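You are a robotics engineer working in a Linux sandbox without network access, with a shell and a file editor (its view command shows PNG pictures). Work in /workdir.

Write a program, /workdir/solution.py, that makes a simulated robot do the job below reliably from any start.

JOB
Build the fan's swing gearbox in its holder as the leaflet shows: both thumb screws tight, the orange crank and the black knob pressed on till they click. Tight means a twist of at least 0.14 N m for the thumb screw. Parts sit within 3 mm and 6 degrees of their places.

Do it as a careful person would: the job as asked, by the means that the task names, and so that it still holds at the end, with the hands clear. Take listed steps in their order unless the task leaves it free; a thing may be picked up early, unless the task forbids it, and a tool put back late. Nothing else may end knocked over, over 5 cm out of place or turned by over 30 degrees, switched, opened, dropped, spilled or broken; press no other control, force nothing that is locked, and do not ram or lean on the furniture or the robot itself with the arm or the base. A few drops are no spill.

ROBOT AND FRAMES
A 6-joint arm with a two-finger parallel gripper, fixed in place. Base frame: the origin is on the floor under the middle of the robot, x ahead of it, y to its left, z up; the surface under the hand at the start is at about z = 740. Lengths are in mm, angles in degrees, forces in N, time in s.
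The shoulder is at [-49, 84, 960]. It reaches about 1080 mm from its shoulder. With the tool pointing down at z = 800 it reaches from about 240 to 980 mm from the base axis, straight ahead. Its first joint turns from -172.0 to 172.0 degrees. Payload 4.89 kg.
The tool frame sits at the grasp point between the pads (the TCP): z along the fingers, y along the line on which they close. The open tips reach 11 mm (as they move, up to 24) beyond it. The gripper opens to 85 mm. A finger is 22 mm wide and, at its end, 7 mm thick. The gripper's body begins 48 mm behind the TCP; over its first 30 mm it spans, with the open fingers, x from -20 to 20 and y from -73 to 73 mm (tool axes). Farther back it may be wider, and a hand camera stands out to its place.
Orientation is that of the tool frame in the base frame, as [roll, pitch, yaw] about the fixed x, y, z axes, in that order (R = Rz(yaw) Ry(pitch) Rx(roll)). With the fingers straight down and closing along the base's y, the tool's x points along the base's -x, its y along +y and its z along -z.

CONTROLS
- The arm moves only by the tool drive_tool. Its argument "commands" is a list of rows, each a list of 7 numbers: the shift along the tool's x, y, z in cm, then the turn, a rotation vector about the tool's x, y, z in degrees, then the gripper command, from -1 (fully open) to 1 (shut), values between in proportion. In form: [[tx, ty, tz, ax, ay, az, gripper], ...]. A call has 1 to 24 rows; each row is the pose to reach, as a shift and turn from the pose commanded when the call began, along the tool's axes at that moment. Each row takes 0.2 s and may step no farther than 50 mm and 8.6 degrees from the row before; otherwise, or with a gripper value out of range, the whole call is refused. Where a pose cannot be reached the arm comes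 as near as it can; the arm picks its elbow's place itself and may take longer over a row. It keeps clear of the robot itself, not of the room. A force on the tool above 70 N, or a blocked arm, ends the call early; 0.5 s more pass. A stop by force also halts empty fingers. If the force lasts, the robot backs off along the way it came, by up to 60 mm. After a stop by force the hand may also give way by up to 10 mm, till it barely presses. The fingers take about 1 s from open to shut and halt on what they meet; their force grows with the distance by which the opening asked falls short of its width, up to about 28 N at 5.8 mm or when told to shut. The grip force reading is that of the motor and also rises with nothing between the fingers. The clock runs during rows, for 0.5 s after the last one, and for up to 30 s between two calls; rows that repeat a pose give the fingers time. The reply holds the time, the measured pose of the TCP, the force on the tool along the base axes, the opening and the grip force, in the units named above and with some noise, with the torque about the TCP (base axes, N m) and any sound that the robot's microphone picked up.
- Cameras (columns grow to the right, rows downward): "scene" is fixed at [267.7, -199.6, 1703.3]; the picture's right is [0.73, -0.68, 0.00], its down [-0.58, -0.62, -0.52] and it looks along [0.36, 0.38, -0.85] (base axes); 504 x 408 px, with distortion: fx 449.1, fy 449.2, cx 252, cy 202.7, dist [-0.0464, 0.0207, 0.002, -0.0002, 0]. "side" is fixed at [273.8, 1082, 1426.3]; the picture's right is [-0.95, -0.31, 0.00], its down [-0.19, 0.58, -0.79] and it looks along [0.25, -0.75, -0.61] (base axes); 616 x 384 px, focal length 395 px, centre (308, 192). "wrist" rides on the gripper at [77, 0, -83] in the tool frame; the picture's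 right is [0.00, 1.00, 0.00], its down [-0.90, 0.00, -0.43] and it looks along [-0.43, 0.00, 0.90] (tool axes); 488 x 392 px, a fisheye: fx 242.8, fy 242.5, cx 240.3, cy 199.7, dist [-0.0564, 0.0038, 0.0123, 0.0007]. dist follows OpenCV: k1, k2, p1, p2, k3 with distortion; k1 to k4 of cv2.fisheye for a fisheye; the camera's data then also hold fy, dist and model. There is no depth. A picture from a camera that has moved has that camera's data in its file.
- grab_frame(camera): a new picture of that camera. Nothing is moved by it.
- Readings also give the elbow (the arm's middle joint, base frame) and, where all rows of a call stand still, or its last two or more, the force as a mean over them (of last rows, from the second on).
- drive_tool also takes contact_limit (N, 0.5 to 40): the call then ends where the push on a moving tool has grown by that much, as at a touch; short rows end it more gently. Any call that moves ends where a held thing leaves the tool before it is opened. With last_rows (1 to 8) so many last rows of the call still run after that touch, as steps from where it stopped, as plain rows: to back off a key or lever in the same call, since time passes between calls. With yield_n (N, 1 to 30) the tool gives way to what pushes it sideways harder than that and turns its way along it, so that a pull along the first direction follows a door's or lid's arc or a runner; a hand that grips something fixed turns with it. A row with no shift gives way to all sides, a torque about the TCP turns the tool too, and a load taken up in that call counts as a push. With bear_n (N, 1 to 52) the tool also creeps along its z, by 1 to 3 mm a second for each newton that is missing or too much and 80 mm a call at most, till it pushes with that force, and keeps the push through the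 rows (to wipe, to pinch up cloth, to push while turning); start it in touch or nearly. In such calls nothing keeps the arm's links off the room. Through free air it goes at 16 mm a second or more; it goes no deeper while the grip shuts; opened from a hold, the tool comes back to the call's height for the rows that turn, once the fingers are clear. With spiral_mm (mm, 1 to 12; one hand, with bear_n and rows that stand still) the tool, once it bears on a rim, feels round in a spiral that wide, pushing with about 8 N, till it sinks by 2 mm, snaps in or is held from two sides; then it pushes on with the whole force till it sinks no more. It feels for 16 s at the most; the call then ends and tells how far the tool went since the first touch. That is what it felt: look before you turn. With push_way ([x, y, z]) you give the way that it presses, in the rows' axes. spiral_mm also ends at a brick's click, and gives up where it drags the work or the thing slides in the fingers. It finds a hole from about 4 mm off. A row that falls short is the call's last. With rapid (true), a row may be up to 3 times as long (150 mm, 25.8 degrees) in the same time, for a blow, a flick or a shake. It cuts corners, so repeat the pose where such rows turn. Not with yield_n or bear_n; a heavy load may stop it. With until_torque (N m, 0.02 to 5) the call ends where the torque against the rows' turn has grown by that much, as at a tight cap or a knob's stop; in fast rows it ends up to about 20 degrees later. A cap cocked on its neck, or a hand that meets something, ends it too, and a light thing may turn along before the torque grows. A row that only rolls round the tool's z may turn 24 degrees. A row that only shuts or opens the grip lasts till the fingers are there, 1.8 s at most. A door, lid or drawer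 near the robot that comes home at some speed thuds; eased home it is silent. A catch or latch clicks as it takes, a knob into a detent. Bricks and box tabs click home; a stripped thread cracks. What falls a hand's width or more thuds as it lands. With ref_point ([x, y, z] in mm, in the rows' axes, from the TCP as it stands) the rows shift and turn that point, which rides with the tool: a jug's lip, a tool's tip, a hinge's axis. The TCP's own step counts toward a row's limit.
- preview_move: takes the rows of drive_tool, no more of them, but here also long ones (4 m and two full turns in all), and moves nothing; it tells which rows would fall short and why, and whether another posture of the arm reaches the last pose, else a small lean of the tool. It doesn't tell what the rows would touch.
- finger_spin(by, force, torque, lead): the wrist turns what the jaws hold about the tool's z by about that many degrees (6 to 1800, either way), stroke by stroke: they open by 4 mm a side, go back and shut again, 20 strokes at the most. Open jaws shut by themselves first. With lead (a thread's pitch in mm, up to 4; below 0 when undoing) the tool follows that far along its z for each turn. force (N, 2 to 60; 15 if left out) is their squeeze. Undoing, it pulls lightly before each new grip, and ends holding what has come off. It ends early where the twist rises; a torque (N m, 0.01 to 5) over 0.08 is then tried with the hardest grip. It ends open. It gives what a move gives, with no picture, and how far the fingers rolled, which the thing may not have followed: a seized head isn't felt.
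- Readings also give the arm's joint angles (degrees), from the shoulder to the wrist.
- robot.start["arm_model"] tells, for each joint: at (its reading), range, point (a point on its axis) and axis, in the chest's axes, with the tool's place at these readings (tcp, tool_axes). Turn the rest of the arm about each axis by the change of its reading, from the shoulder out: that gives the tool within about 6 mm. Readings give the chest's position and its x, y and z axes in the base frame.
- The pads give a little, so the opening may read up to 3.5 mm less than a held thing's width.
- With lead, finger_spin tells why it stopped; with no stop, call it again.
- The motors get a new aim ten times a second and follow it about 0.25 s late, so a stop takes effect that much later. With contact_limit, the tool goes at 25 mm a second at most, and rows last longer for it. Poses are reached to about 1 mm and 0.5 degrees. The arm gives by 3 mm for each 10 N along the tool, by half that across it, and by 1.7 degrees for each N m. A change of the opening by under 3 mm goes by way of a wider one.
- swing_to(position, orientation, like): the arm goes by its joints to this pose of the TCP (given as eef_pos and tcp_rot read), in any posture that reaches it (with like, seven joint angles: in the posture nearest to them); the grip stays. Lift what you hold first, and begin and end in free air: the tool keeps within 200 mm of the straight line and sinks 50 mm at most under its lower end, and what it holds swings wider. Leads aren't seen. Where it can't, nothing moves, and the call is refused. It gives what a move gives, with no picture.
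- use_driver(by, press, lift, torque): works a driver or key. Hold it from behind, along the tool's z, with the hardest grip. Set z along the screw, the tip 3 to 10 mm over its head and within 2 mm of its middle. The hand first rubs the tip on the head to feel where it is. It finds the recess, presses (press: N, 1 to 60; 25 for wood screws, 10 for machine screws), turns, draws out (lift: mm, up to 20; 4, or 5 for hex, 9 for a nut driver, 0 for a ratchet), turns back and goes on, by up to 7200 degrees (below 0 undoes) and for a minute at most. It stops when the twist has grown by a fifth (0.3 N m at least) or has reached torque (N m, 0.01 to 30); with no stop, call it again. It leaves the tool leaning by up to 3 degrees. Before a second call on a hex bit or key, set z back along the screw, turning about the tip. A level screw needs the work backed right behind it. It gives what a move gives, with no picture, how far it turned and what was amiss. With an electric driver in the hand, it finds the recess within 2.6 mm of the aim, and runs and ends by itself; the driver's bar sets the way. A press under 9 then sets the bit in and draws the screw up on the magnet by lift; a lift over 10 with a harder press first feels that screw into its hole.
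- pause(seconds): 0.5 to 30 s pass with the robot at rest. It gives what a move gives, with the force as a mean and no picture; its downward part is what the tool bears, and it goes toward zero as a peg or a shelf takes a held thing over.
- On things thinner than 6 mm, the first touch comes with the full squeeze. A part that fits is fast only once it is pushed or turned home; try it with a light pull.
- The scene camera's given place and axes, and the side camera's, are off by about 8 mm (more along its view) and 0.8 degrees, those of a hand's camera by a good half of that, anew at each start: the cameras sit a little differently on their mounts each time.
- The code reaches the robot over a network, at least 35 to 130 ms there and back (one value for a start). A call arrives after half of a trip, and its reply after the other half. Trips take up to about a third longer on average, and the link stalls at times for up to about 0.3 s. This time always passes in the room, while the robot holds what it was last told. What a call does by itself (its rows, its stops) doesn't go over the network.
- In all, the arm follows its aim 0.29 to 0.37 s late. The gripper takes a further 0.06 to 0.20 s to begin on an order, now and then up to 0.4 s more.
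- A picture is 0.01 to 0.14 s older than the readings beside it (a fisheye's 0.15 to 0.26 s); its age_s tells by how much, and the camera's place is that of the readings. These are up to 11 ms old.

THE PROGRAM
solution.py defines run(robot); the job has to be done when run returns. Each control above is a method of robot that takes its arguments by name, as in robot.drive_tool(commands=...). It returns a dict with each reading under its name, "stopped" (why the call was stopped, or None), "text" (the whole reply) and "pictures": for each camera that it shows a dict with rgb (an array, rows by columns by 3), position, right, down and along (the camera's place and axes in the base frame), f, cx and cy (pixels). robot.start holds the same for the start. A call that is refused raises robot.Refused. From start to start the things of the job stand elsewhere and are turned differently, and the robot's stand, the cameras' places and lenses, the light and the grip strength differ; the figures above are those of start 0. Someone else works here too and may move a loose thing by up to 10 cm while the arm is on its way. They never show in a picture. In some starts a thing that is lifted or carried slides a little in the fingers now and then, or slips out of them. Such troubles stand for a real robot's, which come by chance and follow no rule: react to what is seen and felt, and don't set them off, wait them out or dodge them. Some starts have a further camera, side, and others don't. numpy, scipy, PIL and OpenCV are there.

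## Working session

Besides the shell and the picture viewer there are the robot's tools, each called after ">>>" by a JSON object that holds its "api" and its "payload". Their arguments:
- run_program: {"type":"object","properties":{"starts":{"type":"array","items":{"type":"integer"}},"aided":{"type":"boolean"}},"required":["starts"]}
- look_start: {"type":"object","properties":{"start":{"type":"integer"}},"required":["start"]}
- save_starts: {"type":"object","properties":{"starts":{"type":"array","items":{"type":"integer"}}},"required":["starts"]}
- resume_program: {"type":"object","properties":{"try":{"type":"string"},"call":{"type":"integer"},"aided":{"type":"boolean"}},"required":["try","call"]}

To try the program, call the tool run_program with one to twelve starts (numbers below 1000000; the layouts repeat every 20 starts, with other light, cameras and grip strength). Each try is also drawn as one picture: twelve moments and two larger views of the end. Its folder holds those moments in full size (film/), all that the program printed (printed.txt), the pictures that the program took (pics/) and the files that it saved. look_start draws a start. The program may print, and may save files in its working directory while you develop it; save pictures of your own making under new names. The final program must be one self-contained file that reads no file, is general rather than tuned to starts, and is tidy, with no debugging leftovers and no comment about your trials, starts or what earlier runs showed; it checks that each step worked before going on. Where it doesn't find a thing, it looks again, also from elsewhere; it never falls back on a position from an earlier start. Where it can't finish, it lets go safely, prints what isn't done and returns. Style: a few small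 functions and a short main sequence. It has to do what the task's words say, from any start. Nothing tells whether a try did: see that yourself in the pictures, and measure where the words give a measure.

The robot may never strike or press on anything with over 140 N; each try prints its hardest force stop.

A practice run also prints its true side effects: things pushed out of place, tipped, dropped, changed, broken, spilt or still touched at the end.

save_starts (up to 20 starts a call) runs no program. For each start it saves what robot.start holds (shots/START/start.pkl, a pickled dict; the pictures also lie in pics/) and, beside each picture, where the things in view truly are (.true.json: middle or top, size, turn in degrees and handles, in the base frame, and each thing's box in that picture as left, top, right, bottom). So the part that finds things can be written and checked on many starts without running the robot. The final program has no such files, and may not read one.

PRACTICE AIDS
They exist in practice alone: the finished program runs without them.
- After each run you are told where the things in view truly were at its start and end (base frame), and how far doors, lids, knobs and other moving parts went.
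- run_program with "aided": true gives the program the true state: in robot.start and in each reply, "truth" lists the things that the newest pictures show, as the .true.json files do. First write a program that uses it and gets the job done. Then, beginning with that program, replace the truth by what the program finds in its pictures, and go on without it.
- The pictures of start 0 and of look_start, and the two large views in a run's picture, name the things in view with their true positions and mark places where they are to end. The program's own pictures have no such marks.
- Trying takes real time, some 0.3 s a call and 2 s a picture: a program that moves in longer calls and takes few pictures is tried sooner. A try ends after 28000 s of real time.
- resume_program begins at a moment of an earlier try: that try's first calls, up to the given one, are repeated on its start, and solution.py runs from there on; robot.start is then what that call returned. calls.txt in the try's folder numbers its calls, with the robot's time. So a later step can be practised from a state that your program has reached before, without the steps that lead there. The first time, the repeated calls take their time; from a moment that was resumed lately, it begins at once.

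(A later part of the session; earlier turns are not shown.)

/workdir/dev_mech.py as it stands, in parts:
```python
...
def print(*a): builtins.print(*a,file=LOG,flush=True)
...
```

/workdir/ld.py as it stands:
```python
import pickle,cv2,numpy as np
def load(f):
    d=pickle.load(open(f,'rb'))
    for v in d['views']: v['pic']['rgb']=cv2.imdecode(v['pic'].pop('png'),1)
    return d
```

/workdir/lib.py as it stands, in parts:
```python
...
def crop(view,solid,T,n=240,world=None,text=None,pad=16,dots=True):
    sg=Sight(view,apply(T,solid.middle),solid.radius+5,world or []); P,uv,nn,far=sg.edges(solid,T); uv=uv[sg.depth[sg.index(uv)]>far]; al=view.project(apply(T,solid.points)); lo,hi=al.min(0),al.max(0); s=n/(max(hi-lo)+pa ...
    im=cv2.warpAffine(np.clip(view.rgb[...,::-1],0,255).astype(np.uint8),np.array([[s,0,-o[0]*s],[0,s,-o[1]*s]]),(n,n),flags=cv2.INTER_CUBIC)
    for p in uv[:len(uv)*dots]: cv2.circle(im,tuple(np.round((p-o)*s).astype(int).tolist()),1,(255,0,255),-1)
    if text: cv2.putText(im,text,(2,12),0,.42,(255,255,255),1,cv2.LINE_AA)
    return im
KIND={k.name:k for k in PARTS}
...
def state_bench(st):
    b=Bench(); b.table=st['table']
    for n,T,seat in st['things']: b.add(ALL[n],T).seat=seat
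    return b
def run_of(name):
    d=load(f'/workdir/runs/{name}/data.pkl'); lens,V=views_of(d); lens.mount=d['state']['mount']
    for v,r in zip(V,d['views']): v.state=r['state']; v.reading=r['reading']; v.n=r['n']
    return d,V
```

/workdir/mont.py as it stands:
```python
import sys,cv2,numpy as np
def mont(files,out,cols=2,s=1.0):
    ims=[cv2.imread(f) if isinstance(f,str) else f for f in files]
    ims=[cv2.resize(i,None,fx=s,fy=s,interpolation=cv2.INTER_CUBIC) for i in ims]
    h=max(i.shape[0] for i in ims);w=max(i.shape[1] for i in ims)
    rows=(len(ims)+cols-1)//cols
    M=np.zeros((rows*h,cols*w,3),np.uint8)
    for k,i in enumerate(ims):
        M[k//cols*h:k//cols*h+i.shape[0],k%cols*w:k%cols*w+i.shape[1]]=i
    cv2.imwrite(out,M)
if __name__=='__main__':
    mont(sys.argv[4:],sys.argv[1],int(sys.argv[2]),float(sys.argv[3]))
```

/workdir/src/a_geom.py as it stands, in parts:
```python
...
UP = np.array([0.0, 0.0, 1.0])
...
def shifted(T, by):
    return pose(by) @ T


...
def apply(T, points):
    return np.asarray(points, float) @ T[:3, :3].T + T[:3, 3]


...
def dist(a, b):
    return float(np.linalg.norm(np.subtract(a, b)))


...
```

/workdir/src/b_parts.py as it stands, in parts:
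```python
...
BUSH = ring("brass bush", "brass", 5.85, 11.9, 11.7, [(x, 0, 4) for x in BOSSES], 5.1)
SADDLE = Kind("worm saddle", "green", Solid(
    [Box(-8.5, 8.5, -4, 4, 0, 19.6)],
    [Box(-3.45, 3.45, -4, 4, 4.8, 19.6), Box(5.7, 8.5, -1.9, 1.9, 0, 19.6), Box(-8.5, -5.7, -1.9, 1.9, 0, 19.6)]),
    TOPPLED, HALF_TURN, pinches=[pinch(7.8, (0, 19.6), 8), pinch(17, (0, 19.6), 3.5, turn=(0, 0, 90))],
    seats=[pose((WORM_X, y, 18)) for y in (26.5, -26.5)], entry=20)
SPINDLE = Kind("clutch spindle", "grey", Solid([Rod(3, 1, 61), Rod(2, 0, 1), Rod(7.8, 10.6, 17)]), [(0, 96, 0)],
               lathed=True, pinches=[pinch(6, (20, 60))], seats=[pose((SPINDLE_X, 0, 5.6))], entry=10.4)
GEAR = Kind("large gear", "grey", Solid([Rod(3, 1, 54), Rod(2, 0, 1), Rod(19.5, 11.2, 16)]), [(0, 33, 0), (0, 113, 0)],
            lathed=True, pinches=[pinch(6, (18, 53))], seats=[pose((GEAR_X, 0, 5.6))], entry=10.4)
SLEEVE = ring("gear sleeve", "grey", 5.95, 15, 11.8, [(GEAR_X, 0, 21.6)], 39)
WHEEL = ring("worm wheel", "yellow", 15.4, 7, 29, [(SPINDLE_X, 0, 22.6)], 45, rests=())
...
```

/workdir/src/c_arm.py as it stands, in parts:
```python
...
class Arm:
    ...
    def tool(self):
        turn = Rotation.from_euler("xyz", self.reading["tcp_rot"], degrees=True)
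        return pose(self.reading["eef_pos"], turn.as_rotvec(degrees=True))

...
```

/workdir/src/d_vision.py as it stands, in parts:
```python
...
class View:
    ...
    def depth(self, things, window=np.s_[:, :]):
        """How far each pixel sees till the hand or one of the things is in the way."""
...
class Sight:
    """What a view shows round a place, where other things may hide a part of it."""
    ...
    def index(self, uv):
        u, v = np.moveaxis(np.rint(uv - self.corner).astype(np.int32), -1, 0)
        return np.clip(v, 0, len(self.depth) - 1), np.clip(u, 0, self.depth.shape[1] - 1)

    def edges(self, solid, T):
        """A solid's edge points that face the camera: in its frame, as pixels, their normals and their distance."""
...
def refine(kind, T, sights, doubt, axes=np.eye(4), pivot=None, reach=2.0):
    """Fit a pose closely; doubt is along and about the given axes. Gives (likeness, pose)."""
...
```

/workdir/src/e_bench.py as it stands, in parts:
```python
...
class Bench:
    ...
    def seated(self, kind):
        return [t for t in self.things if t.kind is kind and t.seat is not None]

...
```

View /workdir/start0/pics/000_scene.png

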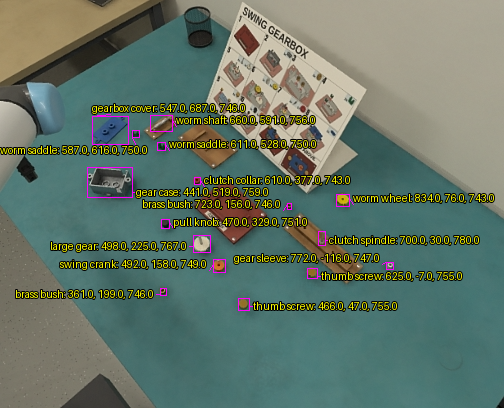

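```bash
cd /workdir && cut -c1-210 runs/015_start7/log.txt | grep -v discover; ls runs/015_start7; cat runs/015_start7/printed.txt | head
```

```text
[39 69s] survey v18 [609.9  299.96 749.94] -90.05 cpu 48
[39 69s]  == gear case
[42 106s]   follow v19 0.85 err [-0.5 -0.2 -0.1] tilt 0/0 yaw 160/160 
[44 110s]   follow v20 0.78 err [-0.4 -0.2 -0.1] tilt 0/0 yaw 160/160 
[47 116s]  take v20 w 56 gap 56.1 gf 31.5 lean 0 tip [ 0.1 -0.  16.6] err [-0.4 -0.2 -0.1] tilt 0/0 yaw 160/160 
[47 116s]   choose_end v20 drop 0.0 final True head 180 lean 0 
[51 124s]   measure_grip v22 None mid [-0.55 -3.   17.07] err [-0.1 -0.4 -0.5] tilt 0/0 yaw -90/-90 
[51 124s]   measure_works v22  
[51 124s]   choose_end v22 drop 0.0 final True head -180 lean 0 
[54 127s]      > drive_ at [ 0.06 -0.17  1.3 ] err [-0.3 -0.1 -0.8] tilt 0/0 yaw -90/-90 F [1.0, 1.6, -1.0] gap 56.1   row 8: touch
[57 131s]      > drive_ at [-0.04 -0.17 -0.2 ] err [-0.3 -0.  -0.3] tilt 0/0 yaw -90/-90 F [-0.1, -0.3, 0.2] gap 56.1   row 4: touch
[57 133s]   lower v22 True drop 0.0 
[60 137s]  is_seated v23 True err [-0.1 -0.  -0.1] tilt 0/0 yaw -90/-90 
[60 137s]  == brass bush
[62 141s]   follow v24 0.87 err [-0.   0.4 -0.1] tilt 0/0 
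[64 145s]   follow v25 0.89 err [-0.1  0.1 -0.1] tilt 0/0 
[67 149s]  take v25 w 11.7 gap 11.6 gf 31.1 lean 0 tip [0.1 0.1 7.7] err [-0.1  0.1 -0.1] tilt 0/0 
[67 149s]   choose_end v25 drop 0.0 final True head 103 lean 0 
[71 157s]   measure_grip v27 None mid [-0.07  0.02 25.61] err [-0.1  0.5 -0. ] tilt 0/0 
[71 157s]   measure_works v27 case [ 0.12 -0.25] 0.3  tilt 0/0 yaw -90/-90 
[71 157s]   choose_end v27 drop 0.0 final True head 103 lean 0 
[74 160s]      > drive_ at [-10.19   0.71   3.9 ] err [-0.7  0.  -0.2] tilt 0/0 F [0.6, -0.1, -0.6] gap 11.6   row 7: touch
[74 163s]   lower v27 True drop 0.0 
[77 166s]  is_seated v28 True err [-1.4 -0.2 -0.1] tilt 0/0 
[77 166s]  == brass bush
[79 169s]   follow v29 0.91 err [-0.7 -0.4 -0.1] tilt 0/0 
[81 173s]   follow v30 0.90 err [-0.7 -0.4 -0.1] tilt 0/0 
[84 177s]  take v30 w 11.7 gap 11.4 gf 31.9 lean 0 tip [0.5 0.3 7.4] err [-0.7  0.6 -0.1] tilt 0/0 
[84 177s]   choose_end v30 drop 0.0 final True head 125 lean 0 
[88 184s]   measure_grip v32 None mid [-0.53  0.01 25.31] err [-0.5 -0.6 -0.1] tilt 0/0 
[88 184s]   measure_works v32 case [0.07 0.23] -0.1  tilt 0/0 yaw -90/-90 
[88 184s]   choose_end v32 drop 0.0 final True head 124 lean 0 
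[91 188s]      > drive_ at [16.3  -0.45  4.2 ] err [-0.4 -0.4  0.1] tilt 0/0 F [-0.8, -1.2, -0.4] gap 11.4   row 7: touch
[91 190s]   lower v32 True drop 0.0 
[94 194s]  is_seated v33 True err [ 0.1 -0.5 -0.1] tilt 0/0 
[94 194s]  == worm saddle
[96 198s]   follow v34 0.69 err [-0.  -0.2 -0.3] tilt 0/0 yaw -72/108 
[98 204s]   follow v35 0.67 err [ 0.2 -0.1 -0.3] tilt 0/0 yaw -73/108 
[101 209s]  take v35 w 7.8 gap 7.6 gf 31.6 lean 0 tip [4.5 0.  4.6] err [-0.8 -0.1 -0.3] tilt 0/0 yaw -73/108 
[101 209s]   choose_end v35 drop 0.0 final True head -180 lean 0 
[105 215s]   measure_grip v37 None mid [-4.69  0.02 18.66] err [ 0.3  0.  -0.6] tilt 0/0 yaw -90/90 
[105 215s]   measure_works v37 case [-0.19 -0.08] -0.3  tilt 0/0 yaw -90/-90 
[105 215s]   choose_end v37 drop 0.0 final True head 180 lean 0 
[108 217s]      > drive_ at [-30.76  25.95  17.81] err [-0.1 -0.3 -0.5] tilt 0/0 yaw -90/90 F [0.0, 0.2, 0.4] gap 7.6   row 17: touch
[108 222s]   lower v37 True drop 0.0 
[111 226s]  is_seated v38 True err [ 0.5 -0.3 -0.3] tilt 0/0 yaw -90/90 
[111 226s]  == worm saddle
[113 230s]   follow v39 0.74 err [-0.   0.8 -0.4] tilt 1/0 yaw 16/16 
[115 234s]   follow v40 0.80 err [-0.8 -0.1  1. ] tilt 1/0 yaw 16/16 
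[118 239s]  take v40 w 7.8 gap 7.6 gf 31.7 lean 16 tip [-4.3  0.   8.2] err [-0.8  0.9  1. ] tilt 1/0 yaw 16/16 
[118 239s]   choose_end v40 drop 0.0 final True head 180 lean 15 
[122 247s]   measure_grip v42 None mid [-4.53  0.02 23.44] err [-0.1 -0.9  1.1] tilt 0/1 yaw 89/90 
[122 247s]   measure_works v42 case [ 0.22 -0.62] -0.1  tilt 0/0 yaw -90/-90 
[122 247s]   choose_end v42 drop 0.0 final True head 180 lean 15 
[125 250s]      > drive_ at [-30.63 -26.31  19.25] err [ 0.1 -0.5  1. ] tilt 0/1 yaw 90/90 F [0.3, -0.3, 1.1] gap 7.6   row 17: touch
[128 256s]      > drive_ at [-30.85 -26.61  20.33] err [-0.3 -0.4  1.1] tilt 0/1 yaw 90/90 F [1.1, 0.5, -1.1] gap 7.6   row 4: touch
[131 260s]      > drive_ at [-29.73 -26.75  19.65] err [-0.4 -0.4  1.4] tilt 0/1 yaw 90/90 F [0.1, -0.1, 0.6] gap 7.6   row 5: touch
[134 264s]      > drive_ at [-30.73 -26.45  19.55] err [-0.1 -0.4  1.3] tilt 0/1 yaw 90/90 F [0.1, 0.8, 0.6] gap 7.6   row 4: touch
[137 267s]      > drive_ at [-30.81 -26.55  19.28] err [-0.2 -0.5  1. ] tilt 1/0 yaw 90/90 F [0.7, -0.4, -0.4] gap 7.6   row 5: touch
[137 269s]   lower v42 True drop 0.0 
[140 272s]  is_seated v43 True err [-0.1 -0.5 -0.3] tilt 0/0 yaw 90/90 
[140 272s]  == clutch spindle
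[142 278s]   follow v44 0.57 err [-0.7 -0.5  0.4] tilt 2/0 
[144 280s]   follow v45 0.60 err [-0.2  0.3 -0.2] tilt 1/0 
[147 285s]  take v45 w 6 gap 6.2 gf 30.2 lean 1 tip [ 0.   0.2 37.5] err [-0.2  0.3 -0.2] tilt 1/0 
[147 285s]   choose_end v45 drop 0.0 final True head 92 lean 0 
[151 292s]   measure_grip v47 None mid [ 0.12  0.16 30.83] err [-0.4  0.7 -0.5] tilt 0/1 
[151 292s]   measure_works v47 case [-0.61 -0.55] 0.0  tilt 0/0 yaw -90/-90 
[151 292s]   choose_end v47 drop 0.0 final True head 92 lean 0 
[154 295s]      > drive_ at [-9.66  0.01  6.34] err [-0.6  0.1 -0.2] tilt 0/1 F [0.3, -0.5, 0.8] gap 6.2   row 10: touch
[154 298s]   lower v47 True drop 0.0 
[157 302s]  is_seated v48 True err [-0.6  0.6 -1. ] tilt 0/0 
[157 302s]  == large gear
[159 306s]   follow v49 0.71 err [-0.3  0.1 -0.1] tilt 0/0 
[161 309s]   follow v50 0.74 err [-0.4  0.2 -0.1] tilt 0/0 
[164 314s]  take v50 w 6 gap 6.0 gf 30.7 lean 0 tip [ 0.1 -0.2 30.7] err [-0.4  0.2 -0.1] tilt 0/0 
[164 314s]   choose_end v50 drop 0.0 final True head 47 lean 0 
[168 322s]   measure_grip v52 None mid [ 0.4   0.11 27.56] err [-0.   1.  -0.5] tilt 0/0 
[168 322s]   measure_works v52 case [-0.71 -0.59] -0.0  tilt 0/0 yaw -90/-90 | spindle [0.07 0.65] -0.0  tilt 1/0 
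[168 322s]   choose_end v52 drop 0.0 final True head 47 lean 0 
[171 326s]      > drive_ at [16.73  0.52  6.3 ] err [-0.2  0.9 -0.8] tilt 0/0 F [-0.2, -0.2, -0.2] gap 6.0   row 10: touch
[171 329s]   lower v52 True drop 0.0 
[174 333s]  is_seated v53 True err [-0.7  1.3 -0.5] tilt 0/0 
[174 333s]  == gear sleeve
[176 336s]   follow v54 0.93 err [-0.8  0.4  0.4] tilt 0/0 
[178 339s]   follow v55 0.93 err [-0.7  0.3  0.4] tilt 0/0 
[181 344s]  take v55 w 11.8 gap 11.6 gf 32.3 lean 0 tip [0.1 0.  3.3] err [-0.7  0.3 -0.6] tilt 0/0 
[181 344s]   choose_end v55 drop 0.0 final True head 139 lean 0 
[185 352s]   measure_grip v57 None mid [-0.1   0.03 19.66] err [-0.1 -0.2 -0.4] tilt 0/0 
[185 352s]   measure_works v57 case [-0.52 -0.46] -0.0  tilt 0/0 yaw -90/-90 | spindle [2.16 0.24] -0.0  tilt 2/0 | gear [0.55 0.23] -0.0  tilt 1/0 
[185 352s]   choose_end v57 drop 0.0 final True head 154 lean 0 
[188 355s]      > drive_ at [16.46  0.44 27.  ] err [-0.1 -0.  -0.6] tilt 0/0 F [-0.3, 0.1, -0.2] gap 11.6   
[189 361s]      > drive_ at [16.56  0.04 21.9 ] err [-0.5 -0.1 -0.7] tilt 0/0 F [0.2, 0.1, 1.6] gap 11.6   row 6: touch
[189 363s]   lower v57 True drop 0.0 
[192 367s]  is_seated v58 True err [-0.6  0.1  0. ] tilt 0/0 
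[192 367s]  == worm wheel
[194 371s]   follow v59 0.67 err [0.1 0.  0.4] tilt 0/0 
[196 377s]   follow v60 0.75 err [0.1 0.1 0.4] tilt 0/0 
[199 382s]  take v60 w 29 gap 29.2 gf 32.2 lean 0 tip [0.4 0.8 1. ] err [ 0.1  0.1 -0.6] tilt 0/0 
[199 382s]   choose_end v60 drop 18.0 final True head 171 lean 0 
[203 388s]   measure_grip v62 None mid [ 0.78  0.01 20.56] err [-0.3  0.2 -0.1] tilt 0/0 
[203 388s]   measure_works v62 case [-0.33 -0.51] -0.0  tilt 0/0 yaw -90/-90 | spindle [1.67 0.72] -0.0  tilt 2/0 | gear [-2.44  0.65] 0.0  tilt 3/0 
[203 388s]   choose_end v62 drop 18.0 final True head 171 lean 0 
[206 392s]      > drive_ at [-9.49  0.16 40.4 ] err [-0.4 -0.2 -0.2] tilt 0/0 F [0.3, 0.3, -0.7] gap 29.2   
[206 397s]   lower v62 True drop 18.0 
[209 400s]  is_seated v63 True err [-0.6  0.3  0. ] tilt 0/0 
[209 400s]  == worm shaft
[211 405s]   follow v64 0.68 err [-0.2  0.1 -1.5] tilt 87/15 
[213 412s]   follow v65 0.60 err [ 0.2  0.4 -2.9] tilt 90/15 
[216 417s]  take v65 w 74 gap 73.8 gf 30.9 lean 0 tip [ 2.1  0.8 37. ] err [-0.8  1.4 -2.9] tilt 90/15 
[216 417s]   choose_end v65 drop 0.0 final True head 180 lean 0 
[220 424s]   measure_grip v67 None mid [ 0.65  0.01 12.64] err [-0.3  1.  -3. ] tilt 90/15 
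[220 424s]   measure_works v67 case [-0.26 -0.46] -0.0  tilt 0/0 yaw -90/-90 | spindle [0.27 0.35] -0.0  tilt 0/0 | gear [3.25 2.99] -0.1  tilt 5/0 
[220 424s]   choose_end v67 drop 0.0 final True head 179 lean 0 
[223 428s]      > drive_ at [-30.93 -37.51  23.81] err [-0.   1.1 -3.2] tilt 90/15 F [0.0, -0.3, 0.0] gap 73.8   
[223 431s]   lower v67 True drop 0.0 
[226 435s]  is_seated v68 True err [ 0.5  0.9 -0.3] tilt 90/15 
[226 435s]  == clutch collar
[228 440s]   follow v69 0.98 err [-0.6  0.1  0.3] tilt 0/0 
[230 444s]   follow v70 0.97 err [-0.5 -0.1  0.3] tilt 0/0 
[233 448s]  take v70 w 17.6 gap 17.5 gf 32.2 lean 0 tip [-0.4 -0.7  2.7] err [ 0.5 -0.1 -0.7] tilt 0/0 
[233 448s]   choose_end v70 drop 0.0 final True head 137 lean 0 
[237 455s]   measure_grip v72 None mid [-0.83  0.02 23.01] err [ 0.6 -0.2 -0.3] tilt 0/0 
[237 455s]   measure_works v72 case [-0.14 -0.38] -0.1  tilt 0/0 yaw -90/-90 | spindle [-0.05  0.38] -0.1  tilt 0/0 | gear [-0.04  0.25] -0.1  tilt 0/0 
[237 455s]   choose_end v72 drop 0.0 final True head 152 lean 0 
[240 458s]      > drive_ at [-9.38  0.15 34.3 ] err [-0.3  0.5 -0.4] tilt 0/0 F [0.5, 0.1, -0.6] gap 17.5   
[241 464s]      > drive_ at [-9.46  0.19 30.1 ] err [-0.3  0.6  0.4] tilt 0/0 F [-0.7, 0.5, 0.1] gap 17.5   row 5: touch
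[241 465s]   lower v72 True drop 0.0 
[244 469s]  is_seated v73 True err [-0.4  1.1 -0.1] tilt 0/0 
[244 469s]  == gearbox cover
[246 473s]   follow v74 0.81 err [ 0.   0.  -0.2] tilt 0/0 yaw -2/-2 
[248 480s]   follow v75 0.81 err [ 0.   0.  -0.2] tilt 0/0 yaw -2/-2 
[251 485s]  take v75 w 44 gap 44.6 gf 31.6 lean 0 tip [ 3.2 -0.7  5.1] err [ 0.   0.  -0.2] tilt 0/0 yaw -2/-2 
[251 485s]   choose_end v75 drop 0.0 final True head 90 lean 0 
[255 493s]   measure_grip v77 None mid [-0.98  3.28 20.65] err [ 0.3  0.5 -0.5] tilt 0/0 yaw -90/-90 
[255 493s]   measure_works v77 case [-0.33 -0.45] -0.2  tilt 0/0 yaw -90/-90 | spindle [0.41 0.25] -0.2  tilt 0/0 | gear [1.38 0.28] -0.2  tilt 2/0 
[255 493s]   choose_end v77 drop 0.0 final True head 90 lean 0 
[258 496s]      > drive_ at [-0.41  0.17 37.9 ] err [ 0.6 -0.3 -0.3] tilt 0/0 yaw -90/-90 F [0.3, 1.0, 1.1] gap 44.6   row 23: touch
[258 502s]   lower v77 True drop 0.0 
[261 506s]  is_seated v78 True err [ 0.4 -0.7 -0.2] tilt 0/0 yaw -90/-90 
[261 506s]  == thumb screw
[263 509s]   follow v79 1.00 err [-0.1  0.4  0.4] tilt 0/0 
[265 511s]   follow v80 0.92 err [-0.2  0.3  0.4] tilt 0/0 
[268 515s]  take v80 w 21.5 gap 22.3 gf 31.6 lean 0 tip [ 0.   0.5 19.1] err [-0.2 -0.7 -0.6] tilt 0/1 
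[268 515s]   choose_end v80 drop 0.0 final True head 149 lean 0 
[272 522s]   measure_grip v82 None mid [-0.41  0.01 27.16] err [-0.  -0.2  0.4] tilt 0/1 
[272 522s]   measure_works v82 case [-0.14 -0.05] -0.3  tilt 0/0 yaw -90/-90 | spindle [-0.75 -0.79] -0.3  tilt 1/1 | gear [-0.14 -0.85] -0.3  tilt 1/1 
[272 522s]   choose_end v82 drop 0.0 final True head 149 lean 0 
[275 525s]      > drive_ at [51.51 -0.23 33.4 ] err [-0.6 -0.5 -0.2] tilt 0/0 F [1.6, -0.5, 0.7] gap 22.3   row 9: touch
[275 528s]   lower v82 True drop 0.0 
[278 532s]  is_seated v83 True err [-0.4 -0.2 -0.1] tilt 0/0 
[278 532s]  == thumb screw
[280 536s]   follow v84 0.99 err [-0.   0.1  0.4] tilt 0/0 
[282 538s]   follow v85 0.94 err [-0.1 -0.   0.4] tilt 0/0 
[285 543s]  take v85 w 21.5 gap 21.7 gf 31.9 lean 0 tip [-0.2  0.8 18.9] err [-0.1  1.  -0.6] tilt 0/0 
[285 543s]   choose_end v85 drop 0.0 final True head 91 lean 0 
[289 550s]   measure_grip v87 None mid [ 1.16  0.01 26.96] err [-0.4 -0.1 -0.1] tilt 0/0 
[289 550s]   measure_works v87 case [ 0.08 -0.17] 0.1  tilt 0/0 yaw -90/-90 | spindle [-0.09 -0.36] 0.1  tilt 0/0 | gear [-0.2  -0.38] 0.1  tilt 0/0 
[289 550s]   choose_end v87 drop 0.0 final True head 91 lean 0 
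[292 553s]      > drive_ at [-51.17  -0.13  33.4 ] err [-0.4  0.1 -0.2] tilt 0/0 F [-0.2, -1.0, 0.3] gap 21.7   row 9: touch
[292 556s]   lower v87 True drop 0.0 
[295 560s]  is_seated v88 True err [-0.3  0.2 -0.1] tilt 0/0 
[328 649s]    > drive_  F [1.5, -1.0, 0.0] gap 21.1   row 6: the torque grew by the amount asked
[331 656s]    > finger  F [-0.2, 0.3, 0.0] gap 33.1  9.0 the twist at the wrist rose to the torque asked for
[332 670s]    > finger  F [-0.7, 0.4, 0.3] gap 32.3  1.0 the twist at the wrist rose to the torque asked for
[332 684s] tighten v88 err [-0.2 -0.4  4.9] tilt 0/0 
[365 775s]    > drive_  F [0.0, -0.3, 0.6] gap 21.3   row 6: the torque grew by the amount asked
[368 782s]    > finger  F [-0.5, -0.2, 0.9] gap 33.2  26.0 the twist at the wrist rose to the torque asked for
[369 797s]    > finger  F [-0.1, 0.2, 0.0] gap 31.9  1.0 the twist at the wrist rose to the torque asked for
[369 810s] tighten v88 err [-0.3  0.2  4.9] tilt 0/0 
[369 810s]  == pull knob
[371 814s]   follow v89 0.97 err [-0.3  0.3 -0.8] tilt 0/0 
[373 817s]   follow v90 0.93 err [-0.3  0.1 -0.8] tilt 0/0 
[376 821s]  take v90 w 18.5 gap 18.5 gf 31.9 lean 0 tip [0.2 0.3 8.1] err [-0.3  0.1 -0.8] tilt 0/0 
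[376 821s]   choose_end v90 drop 0.0 final True head 106 lean 0 
[380 828s]   measure_grip v92 None mid [-0.34 -0.03 21.51] err [-0.3  0.4 -0.5] tilt 0/0 
[380 828s]   measure_works v92 case [0.22 0.56] 0.0  tilt 0/0 yaw -90/-90 | spindle [-0.11 -1.08] 0.0  tilt 1/0 | gear [-0.25 -0.62] 0.0  tilt 1/0 
[380 828s]   choose_end v92 drop 0.0 final True head 105 lean 0 
[383 831s]      > drive_ at [-10.09  -0.64  58.2 ] err [-0.2 -0.2 -0.6] tilt 0/0 F [0.5, 0.1, -1.0] gap 18.5 snap  row 10: touch
[383 834s]   lower v92 True drop 0.0 
[386 838s]  is_seated v93 True err [ 0.5 -0.3 -0.5] tilt 0/0 
[386 838s]  == swing crank
[388 842s]   follow v94 0.85 err [ 0.   0.1 -0.6] tilt 0/0 yaw 31/31 
[390 845s]   follow v95 0.84 err [ 0.2 -0.1 -0.6] tilt 0/0 yaw 30/31 
[393 850s]  take v95 w 25.3 gap 25.0 gf 31.2 lean 0 tip [0.4 0.  1.3] err [-0.8 -0.1 -0.6] tilt 0/0 yaw 30/30 
[393 850s]   choose_end v95 drop 0.0 final True head -0 lean 0 
[398 860s]   measure_grip v97 None mid [ 0.19  0.   16.16] err [-0.3  0.   0. ] tilt 0/0 yaw -90/-90 
[398 860s]   measure_works v97 case [0.4  0.16] 0.2  tilt 0/0 yaw -90/-90 | spindle [ 0.   -1.06] 0.2  tilt 1/0 | gear [-0.49  0.35] 0.2  tilt 1/0 
[398 860s]   choose_end v97 drop 0.0 final True head 0 lean 0 
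[401 863s]      > drive_ at [16.28 -0.22 50.9 ] err [-0.1  0.3  0.3] tilt 0/0 yaw -90/-90 F [-0.4, 0.3, -0.7] gap 25.0 snap  row 10: touch
[401 866s]   lower v97 True drop 0.0 
[404 870s]  is_seated v98 True err [ 0.1  0.2 -0.1] tilt 0/0 yaw -90/-90 
[405 872s] cpu 73.895838989
calls.txt
data.pkl
film
film.png
log.txt
pics
printed.txt
solution.py
```

```bash
cd /workdir && cat t17.py t18.py t16.py; du -sh runs; df -h /workdir | tail -1
```

```text
from lib import *
import sys
d,V=run_of(sys.argv[1]); ims=[]
for i,v in enumerate(V):
    if v.tag[-1]=='put' and V[i-1].tag[-1]=='put':
        b=state_bench(v.state); t=b.things[v.state['held']]
        ims.append(crop(v,t.kind.solid,v.tool@v.state['grip'],200,text=f'v{i}',pad=30))
    if v.tag[-1]=='is_seated':
        b=state_bench(v.state); t=b.seated(KIND[v.tag[0]])[-1]
        ims.append(crop(v,t.kind.solid,t.pose,200,[u for u in b.things if u is not t],text=f'v{i}',pad=30))
mont(ims,'v/a.png',8)
from lib import *
import sys,copy
def intool(v):
    v=copy.copy(v); v.tool=np.eye(4); return v
def slid(kind,grip,width,views):
    sights=[Sight(intool(v),apply(grip,kind.solid.middle),kind.solid.radius+25,[]) for v in views]
    kept=refine(kind,grip,sights,[0.3,0.1,0.01,0.05,0.1,0.5],reach=1)
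    P=apply(grip,kind.solid.points); pv=np.array([0,0,(tip_depth(width)+P[:,2].min())/2])
    poses=[pose(pv,(0,a,0))@pose(-pv)@grip for a in steps(27,min(3,60/kind.solid.radius))]
    rough=best_places(kind,sights,poses,grid(steps(1.5,.5),[0],np.arange(-1,8,.5)),1)
    best=max((refine(kind,T,sights,[0.3,0.1,0.5,0.05,3,0.5],pivot=apply(inv(T),pv),reach=1) for _,T in rough[:3]),key=lambda f:f[0])
    return kept,best,pv
for name in sys.argv[1:]:
  d,V=run_of(name)
  for i,v in enumerate(V):
    if v.tag[-1]=='put' and V[i-1].tag[-1]=='put':
        b=state_bench(v.state); k=b.things[v.state['held']].kind; g=v.state['grip']; w=v.state['width']; o=f'{k.name:15s}'
        for vs in ([V[i-1]],[v],[V[i-1],v]):
            kept,best,pv=slid(k,g,w,vs)
            foot=k.solid.middle if k is WORM else (0,0,0)
            def e(T): dd=apply(T,foot)-apply(kept[1],foot); return f'({dd[0]:4.1f},{dd[2]:4.1f},{turn_of(T@inv(kept[1]))[1]:3.0f})'
            g2=pose(pv-[0,0,2.5],(0,13*(-1)**i,0))@pose(-pv)@g; k2,b2,_=slid(k,g2,w,vs)
            o+=f' | {kept[0]:.2f} {best[0]-kept[0]:+.2f}{e(best[1])} {b2[0]-k2[0]:+.2f}{e(b2[1])}'
        print(o)
from lib import *
import sys
class Rb: pass
def hand_of(s,run='014'):
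    r=Rb(); r.start=pickle.load(open(f'shots/{s%20}/start.pkl','rb')); h=Hand(r); h.bench=bench_of(f'runs/{run}_start{s}/bench.pkl'); h.holder=h.bench.things[0].pose; return h
def report(h,th,target):
    t=time.time(); k=th.kind
    try: G,w=choose_grasp(h,th,target)
    except Trouble as e: return f'{k.name} FAIL t{time.time()-t:.1f}'
    hold=inv(th.pose)@G; ends,c,dr,fin=destinations(h,th,target); cost,i=cheapest(h,th,ends@hold,c,(w,w+6),99)
    if i is None: return f'{k.name} NO END'
    P=inv(h.holder)@ends[i]@hold
    room=h.room(np.array([ends[i]@hold]),hand_balls(w+6),th,12.)[0][0]
    return f"{k.name:15s} w{w} tip{apply(hold,(0,0,tip_depth(w))).round(1)} lean {angle(G[:3,2],-UP):.0f}/{angle(P[:3,2],-UP):.0f} head {bearing(-P[:3,0]):.0f} final {fin[i]} tilt {angle(tidy(k,ends[i])[:3,2],UP):.0f} drop {dr[i]} room {room:.1f} cost {cost:.1f} t{time.time()-t:.1f}"
def go(s):
    h=hand_of(s); o=[str(s)]
    for k in PARTS:
        for seat in k.seats:
            if not h.bench.loose(k): continue
            th=h.bench.loose(k)[0]; o.append(report(h,th,h.holder@seat)); th.pose=h.holder@seat; th.seat=seat
    return '\n'.join(o)
if __name__=='__main__':
    import multiprocessing as mp
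    print('\n'.join(mp.Pool(2).map(go,[int(a) for a in sys.argv[1:]],1)))
783M	runs
/dev/vda        252G  2.2G   79G   3% /
```

```bash
cd /workdir && export OMP_NUM_THREADS=1 OPENBLAS_NUM_THREADS=1 && cat > t19.py <<'E'
from lib import *
import sys
def chk(b,t,v,T0):
    k=t.kind; s=[Sight(v,apply(T0,k.solid.middle),k.solid.radius+15,[u for u in b.things if u is not t])]
    P,uv,n,far=s[0].edges(k.solid,T0); vis=(s[0].depth[s[0].index(uv)]>far).mean()
    a=refine(k,T0,s,[.4,.4,.05,.5,.5,.5],reach=1.5)
    up=max((refine(k,shifted(T0,z*UP),s,[.4,.4,.05,.5,.5,.5],reach=1.5)[0],z) for z in (4,6,8,10,12))
    return a[0],up,vis
for name in sys.argv[1:]:
  d,V=run_of(name)
  for i,v in enumerate(V):
    if v.tag[-1]=='is_seated':
        b=state_bench(v.state); t=max(b.seated(KIND[v.tag[0]]),key=lambda t:-dist(t.middle,v.tool[:3,3]))
        a,up,vis=chk(b,t,v,t.pose); n,_,vn=chk(b,t,V[i-2],t.pose); lo,up2,_=chk(b,t,v,shifted(t.pose,-5*UP))
        j=next((j for j in range(i+1,len(V)) if V[j].tag[-1]=='put'),None); top=chk(b,t,V[j],t.pose) if j else (0,0,0)
        print(f'{t.kind.name:15s} vis {vis:.2f} seat {a:.2f} up {up[0]:.2f}@{up[1]} | absent {n:.2f} | if 5 high: {lo:.2f} up {up2[0]:.2f} | next top view {top[0]:.2f} vis {top[2]:.2f}')
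E
python t19.py 015_start0 015_start7
```

```text
gear case       vis 0.97 seat 0.72 up 0.61@4 | absent 0.01 | if 5 high: 0.43 up 0.72 | next top view 0.83 vis 1.00
brass bush      vis 0.78 seat 0.62 up 0.44@4 | absent 0.23 | if 5 high: 0.28 up 0.62 | next top view 0.64 vis 0.84
brass bush      vis 0.78 seat 0.62 up 0.52@4 | absent 0.16 | if 5 high: 0.37 up 0.66 | next top view 0.43 vis 0.80
worm saddle     vis 0.73 seat 0.30 up 0.27@4 | absent 0.13 | if 5 high: 0.27 up 0.33 | next top view 0.53 vis 0.95
worm saddle     vis 0.78 seat 0.33 up 0.25@6 | absent 0.19 | if 5 high: 0.30 up 0.34 | next top view 0.36 vis 0.79
clutch spindle  vis 1.00 seat 0.28 up 0.30@6 | absent -0.07 | if 5 high: 0.13 up 0.31 | next top view 0.19 vis 1.00
large gear      vis 0.95 seat 0.30 up 0.37@10 | absent 0.03 | if 5 high: 0.23 up 0.39 | next top view 0.43 vis 1.00
gear sleeve     vis 0.76 seat 0.22 up 0.18@4 | absent 0.25 | if 5 high: 0.23 up 0.23 | next top view 0.32 vis 0.62
worm wheel      vis 0.66 seat 0.54 up 0.54@4 | absent 0.14 | if 5 high: 0.27 up 0.53 | next top view 0.53 vis 0.72
worm shaft      vis 0.76 seat 0.49 up 0.22@4 | absent 0.17 | if 5 high: 0.18 up 0.48 | next top view 0.46 vis 0.78
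clutch collar   vis 0.73 seat 0.60 up 0.53@6 | absent 0.16 | if 5 high: 0.36 up 0.60 | next top view 0.70 vis 0.56
gearbox cover   vis 0.88 seat 0.79 up 0.43@4 | absent 0.27 | if 5 high: 0.43 up 0.78 | next top view 0.71 vis 0.91
thumb screw     vis 0.96 seat 0.74 up 0.58@4 | absent 0.02 | if 5 high: 0.29 up 0.75 | next top view 0.65 vis 0.86
thumb screw     vis 0.95 seat 0.75 up 0.53@4 | absent 0.02 | if 5 high: 0.42 up 0.76 | next top view 0.54 vis 1.00
pull knob       vis 1.00 seat 0.52 up 0.37@4 | absent 0.14 | if 5 high: 0.20 up 0.54 | next top view 0.73 vis 1.00
swing crank     vis 0.79 seat 0.62 up 0.47@4 | absent 0.17 | if 5 high: 0.36 up 0.63 | next top view 0.00 vis 0.00
gear case       vis 0.96 seat 0.72 up 0.61@4 | absent 0.03 | if 5 high: 0.48 up 0.71 | next top view 0.82 vis 1.00
brass bush      vis 0.78 seat 0.59 up 0.68@4 | absent 0.24 | if 5 high: 0.28 up 0.68 | next top view 0.60 vis 0.84
brass bush      vis 0.78 seat 0.63 up 0.47@4 | absent 0.19 | if 5 high: 0.34 up 0.64 | next top view 0.36 vis 0.80
worm saddle     vis 0.80 seat 0.34 up 0.30@6 | absent 0.09 | if 5 high: 0.32 up 0.35 | next top view 0.60 vis 0.95
worm saddle     vis 0.80 seat 0.48 up 0.41@4 | absent 0.18 | if 5 high: 0.38 up 0.49 | next top view 0.38 vis 0.79
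clutch spindle  vis 1.00 seat 0.34 up 0.33@4 | absent -0.08 | if 5 high: 0.15 up 0.34 | next top view 0.20 vis 1.00
large gear      vis 0.86 seat 0.46 up 0.40@4 | absent -0.01 | if 5 high: 0.31 up 0.49 | next top view 0.43 vis 1.00
gear sleeve     vis 0.73 seat 0.21 up 0.14@4 | absent 0.16 | if 5 high: 0.23 up 0.20 | next top view 0.29 vis 0.61
worm wheel      vis 0.62 seat 0.36 up 0.46@4 | absent 0.13 | if 5 high: 0.32 up 0.43 | next top view 0.45 vis 0.77
worm shaft      vis 0.75 seat 0.51 up 0.24@4 | absent 0.20 | if 5 high: 0.22 up 0.48 | next top view 0.44 vis 0.75
clutch collar   vis 0.72 seat 0.59 up 0.58@4 | absent 0.13 | if 5 high: 0.45 up 0.62 | next top view 0.71 vis 0.51
gearbox cover   vis 0.88 seat 0.78 up 0.44@4 | absent 0.26 | if 5 high: 0.29 up 0.77 | next top view 0.72 vis 0.86
thumb screw     vis 0.93 seat 0.78 up 0.48@4 | absent 0.03 | if 5 high: 0.46 up 0.78 | next top view 0.66 vis 0.85
thumb screw     vis 0.95 seat 0.72 up 0.51@4 | absent 0.03 | if 5 high: 0.34 up 0.70 | next top view 0.69 vis 1.00
pull knob       vis 1.00 seat 0.55 up 0.38@12 | absent 0.13 | if 5 high: 0.30 up 0.57 | next top view 0.66 vis 1.00
swing crank     vis 0.78 seat 0.63 up 0.43@4 | absent 0.18 | if 5 high: 0.39 up 0.61 | next top view 0.00 vis 0.00
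```

```bash
cd /workdir && export OMP_NUM_THREADS=1 OPENBLAS_NUM_THREADS=1 && cat > t20.py <<'E'
from lib import *
import sys
ims=[]
for name in sys.argv[1:]:
  d,V=run_of(name)
  for i,v in enumerate(V):
    if v.tag[-1]=='is_seated' and KIND[v.tag[0]] in (BUSH,SADDLE,SPINDLE,GEAR,SLEEVE,WHEEL):
        b=state_bench(v.state); t=max(b.seated(KIND[v.tag[0]]),key=lambda t:-dist(t.middle,v.tool[:3,3]))
        ims.append(crop(v,t.kind.solid,t.pose,180,[u for u in b.things if u is not t],text=f'v{i}',pad=40,dots=False))
mont(ims,'v/a.png',8)
E
python t20.py 015_start0 015_start7
```

```text
(no output)
```

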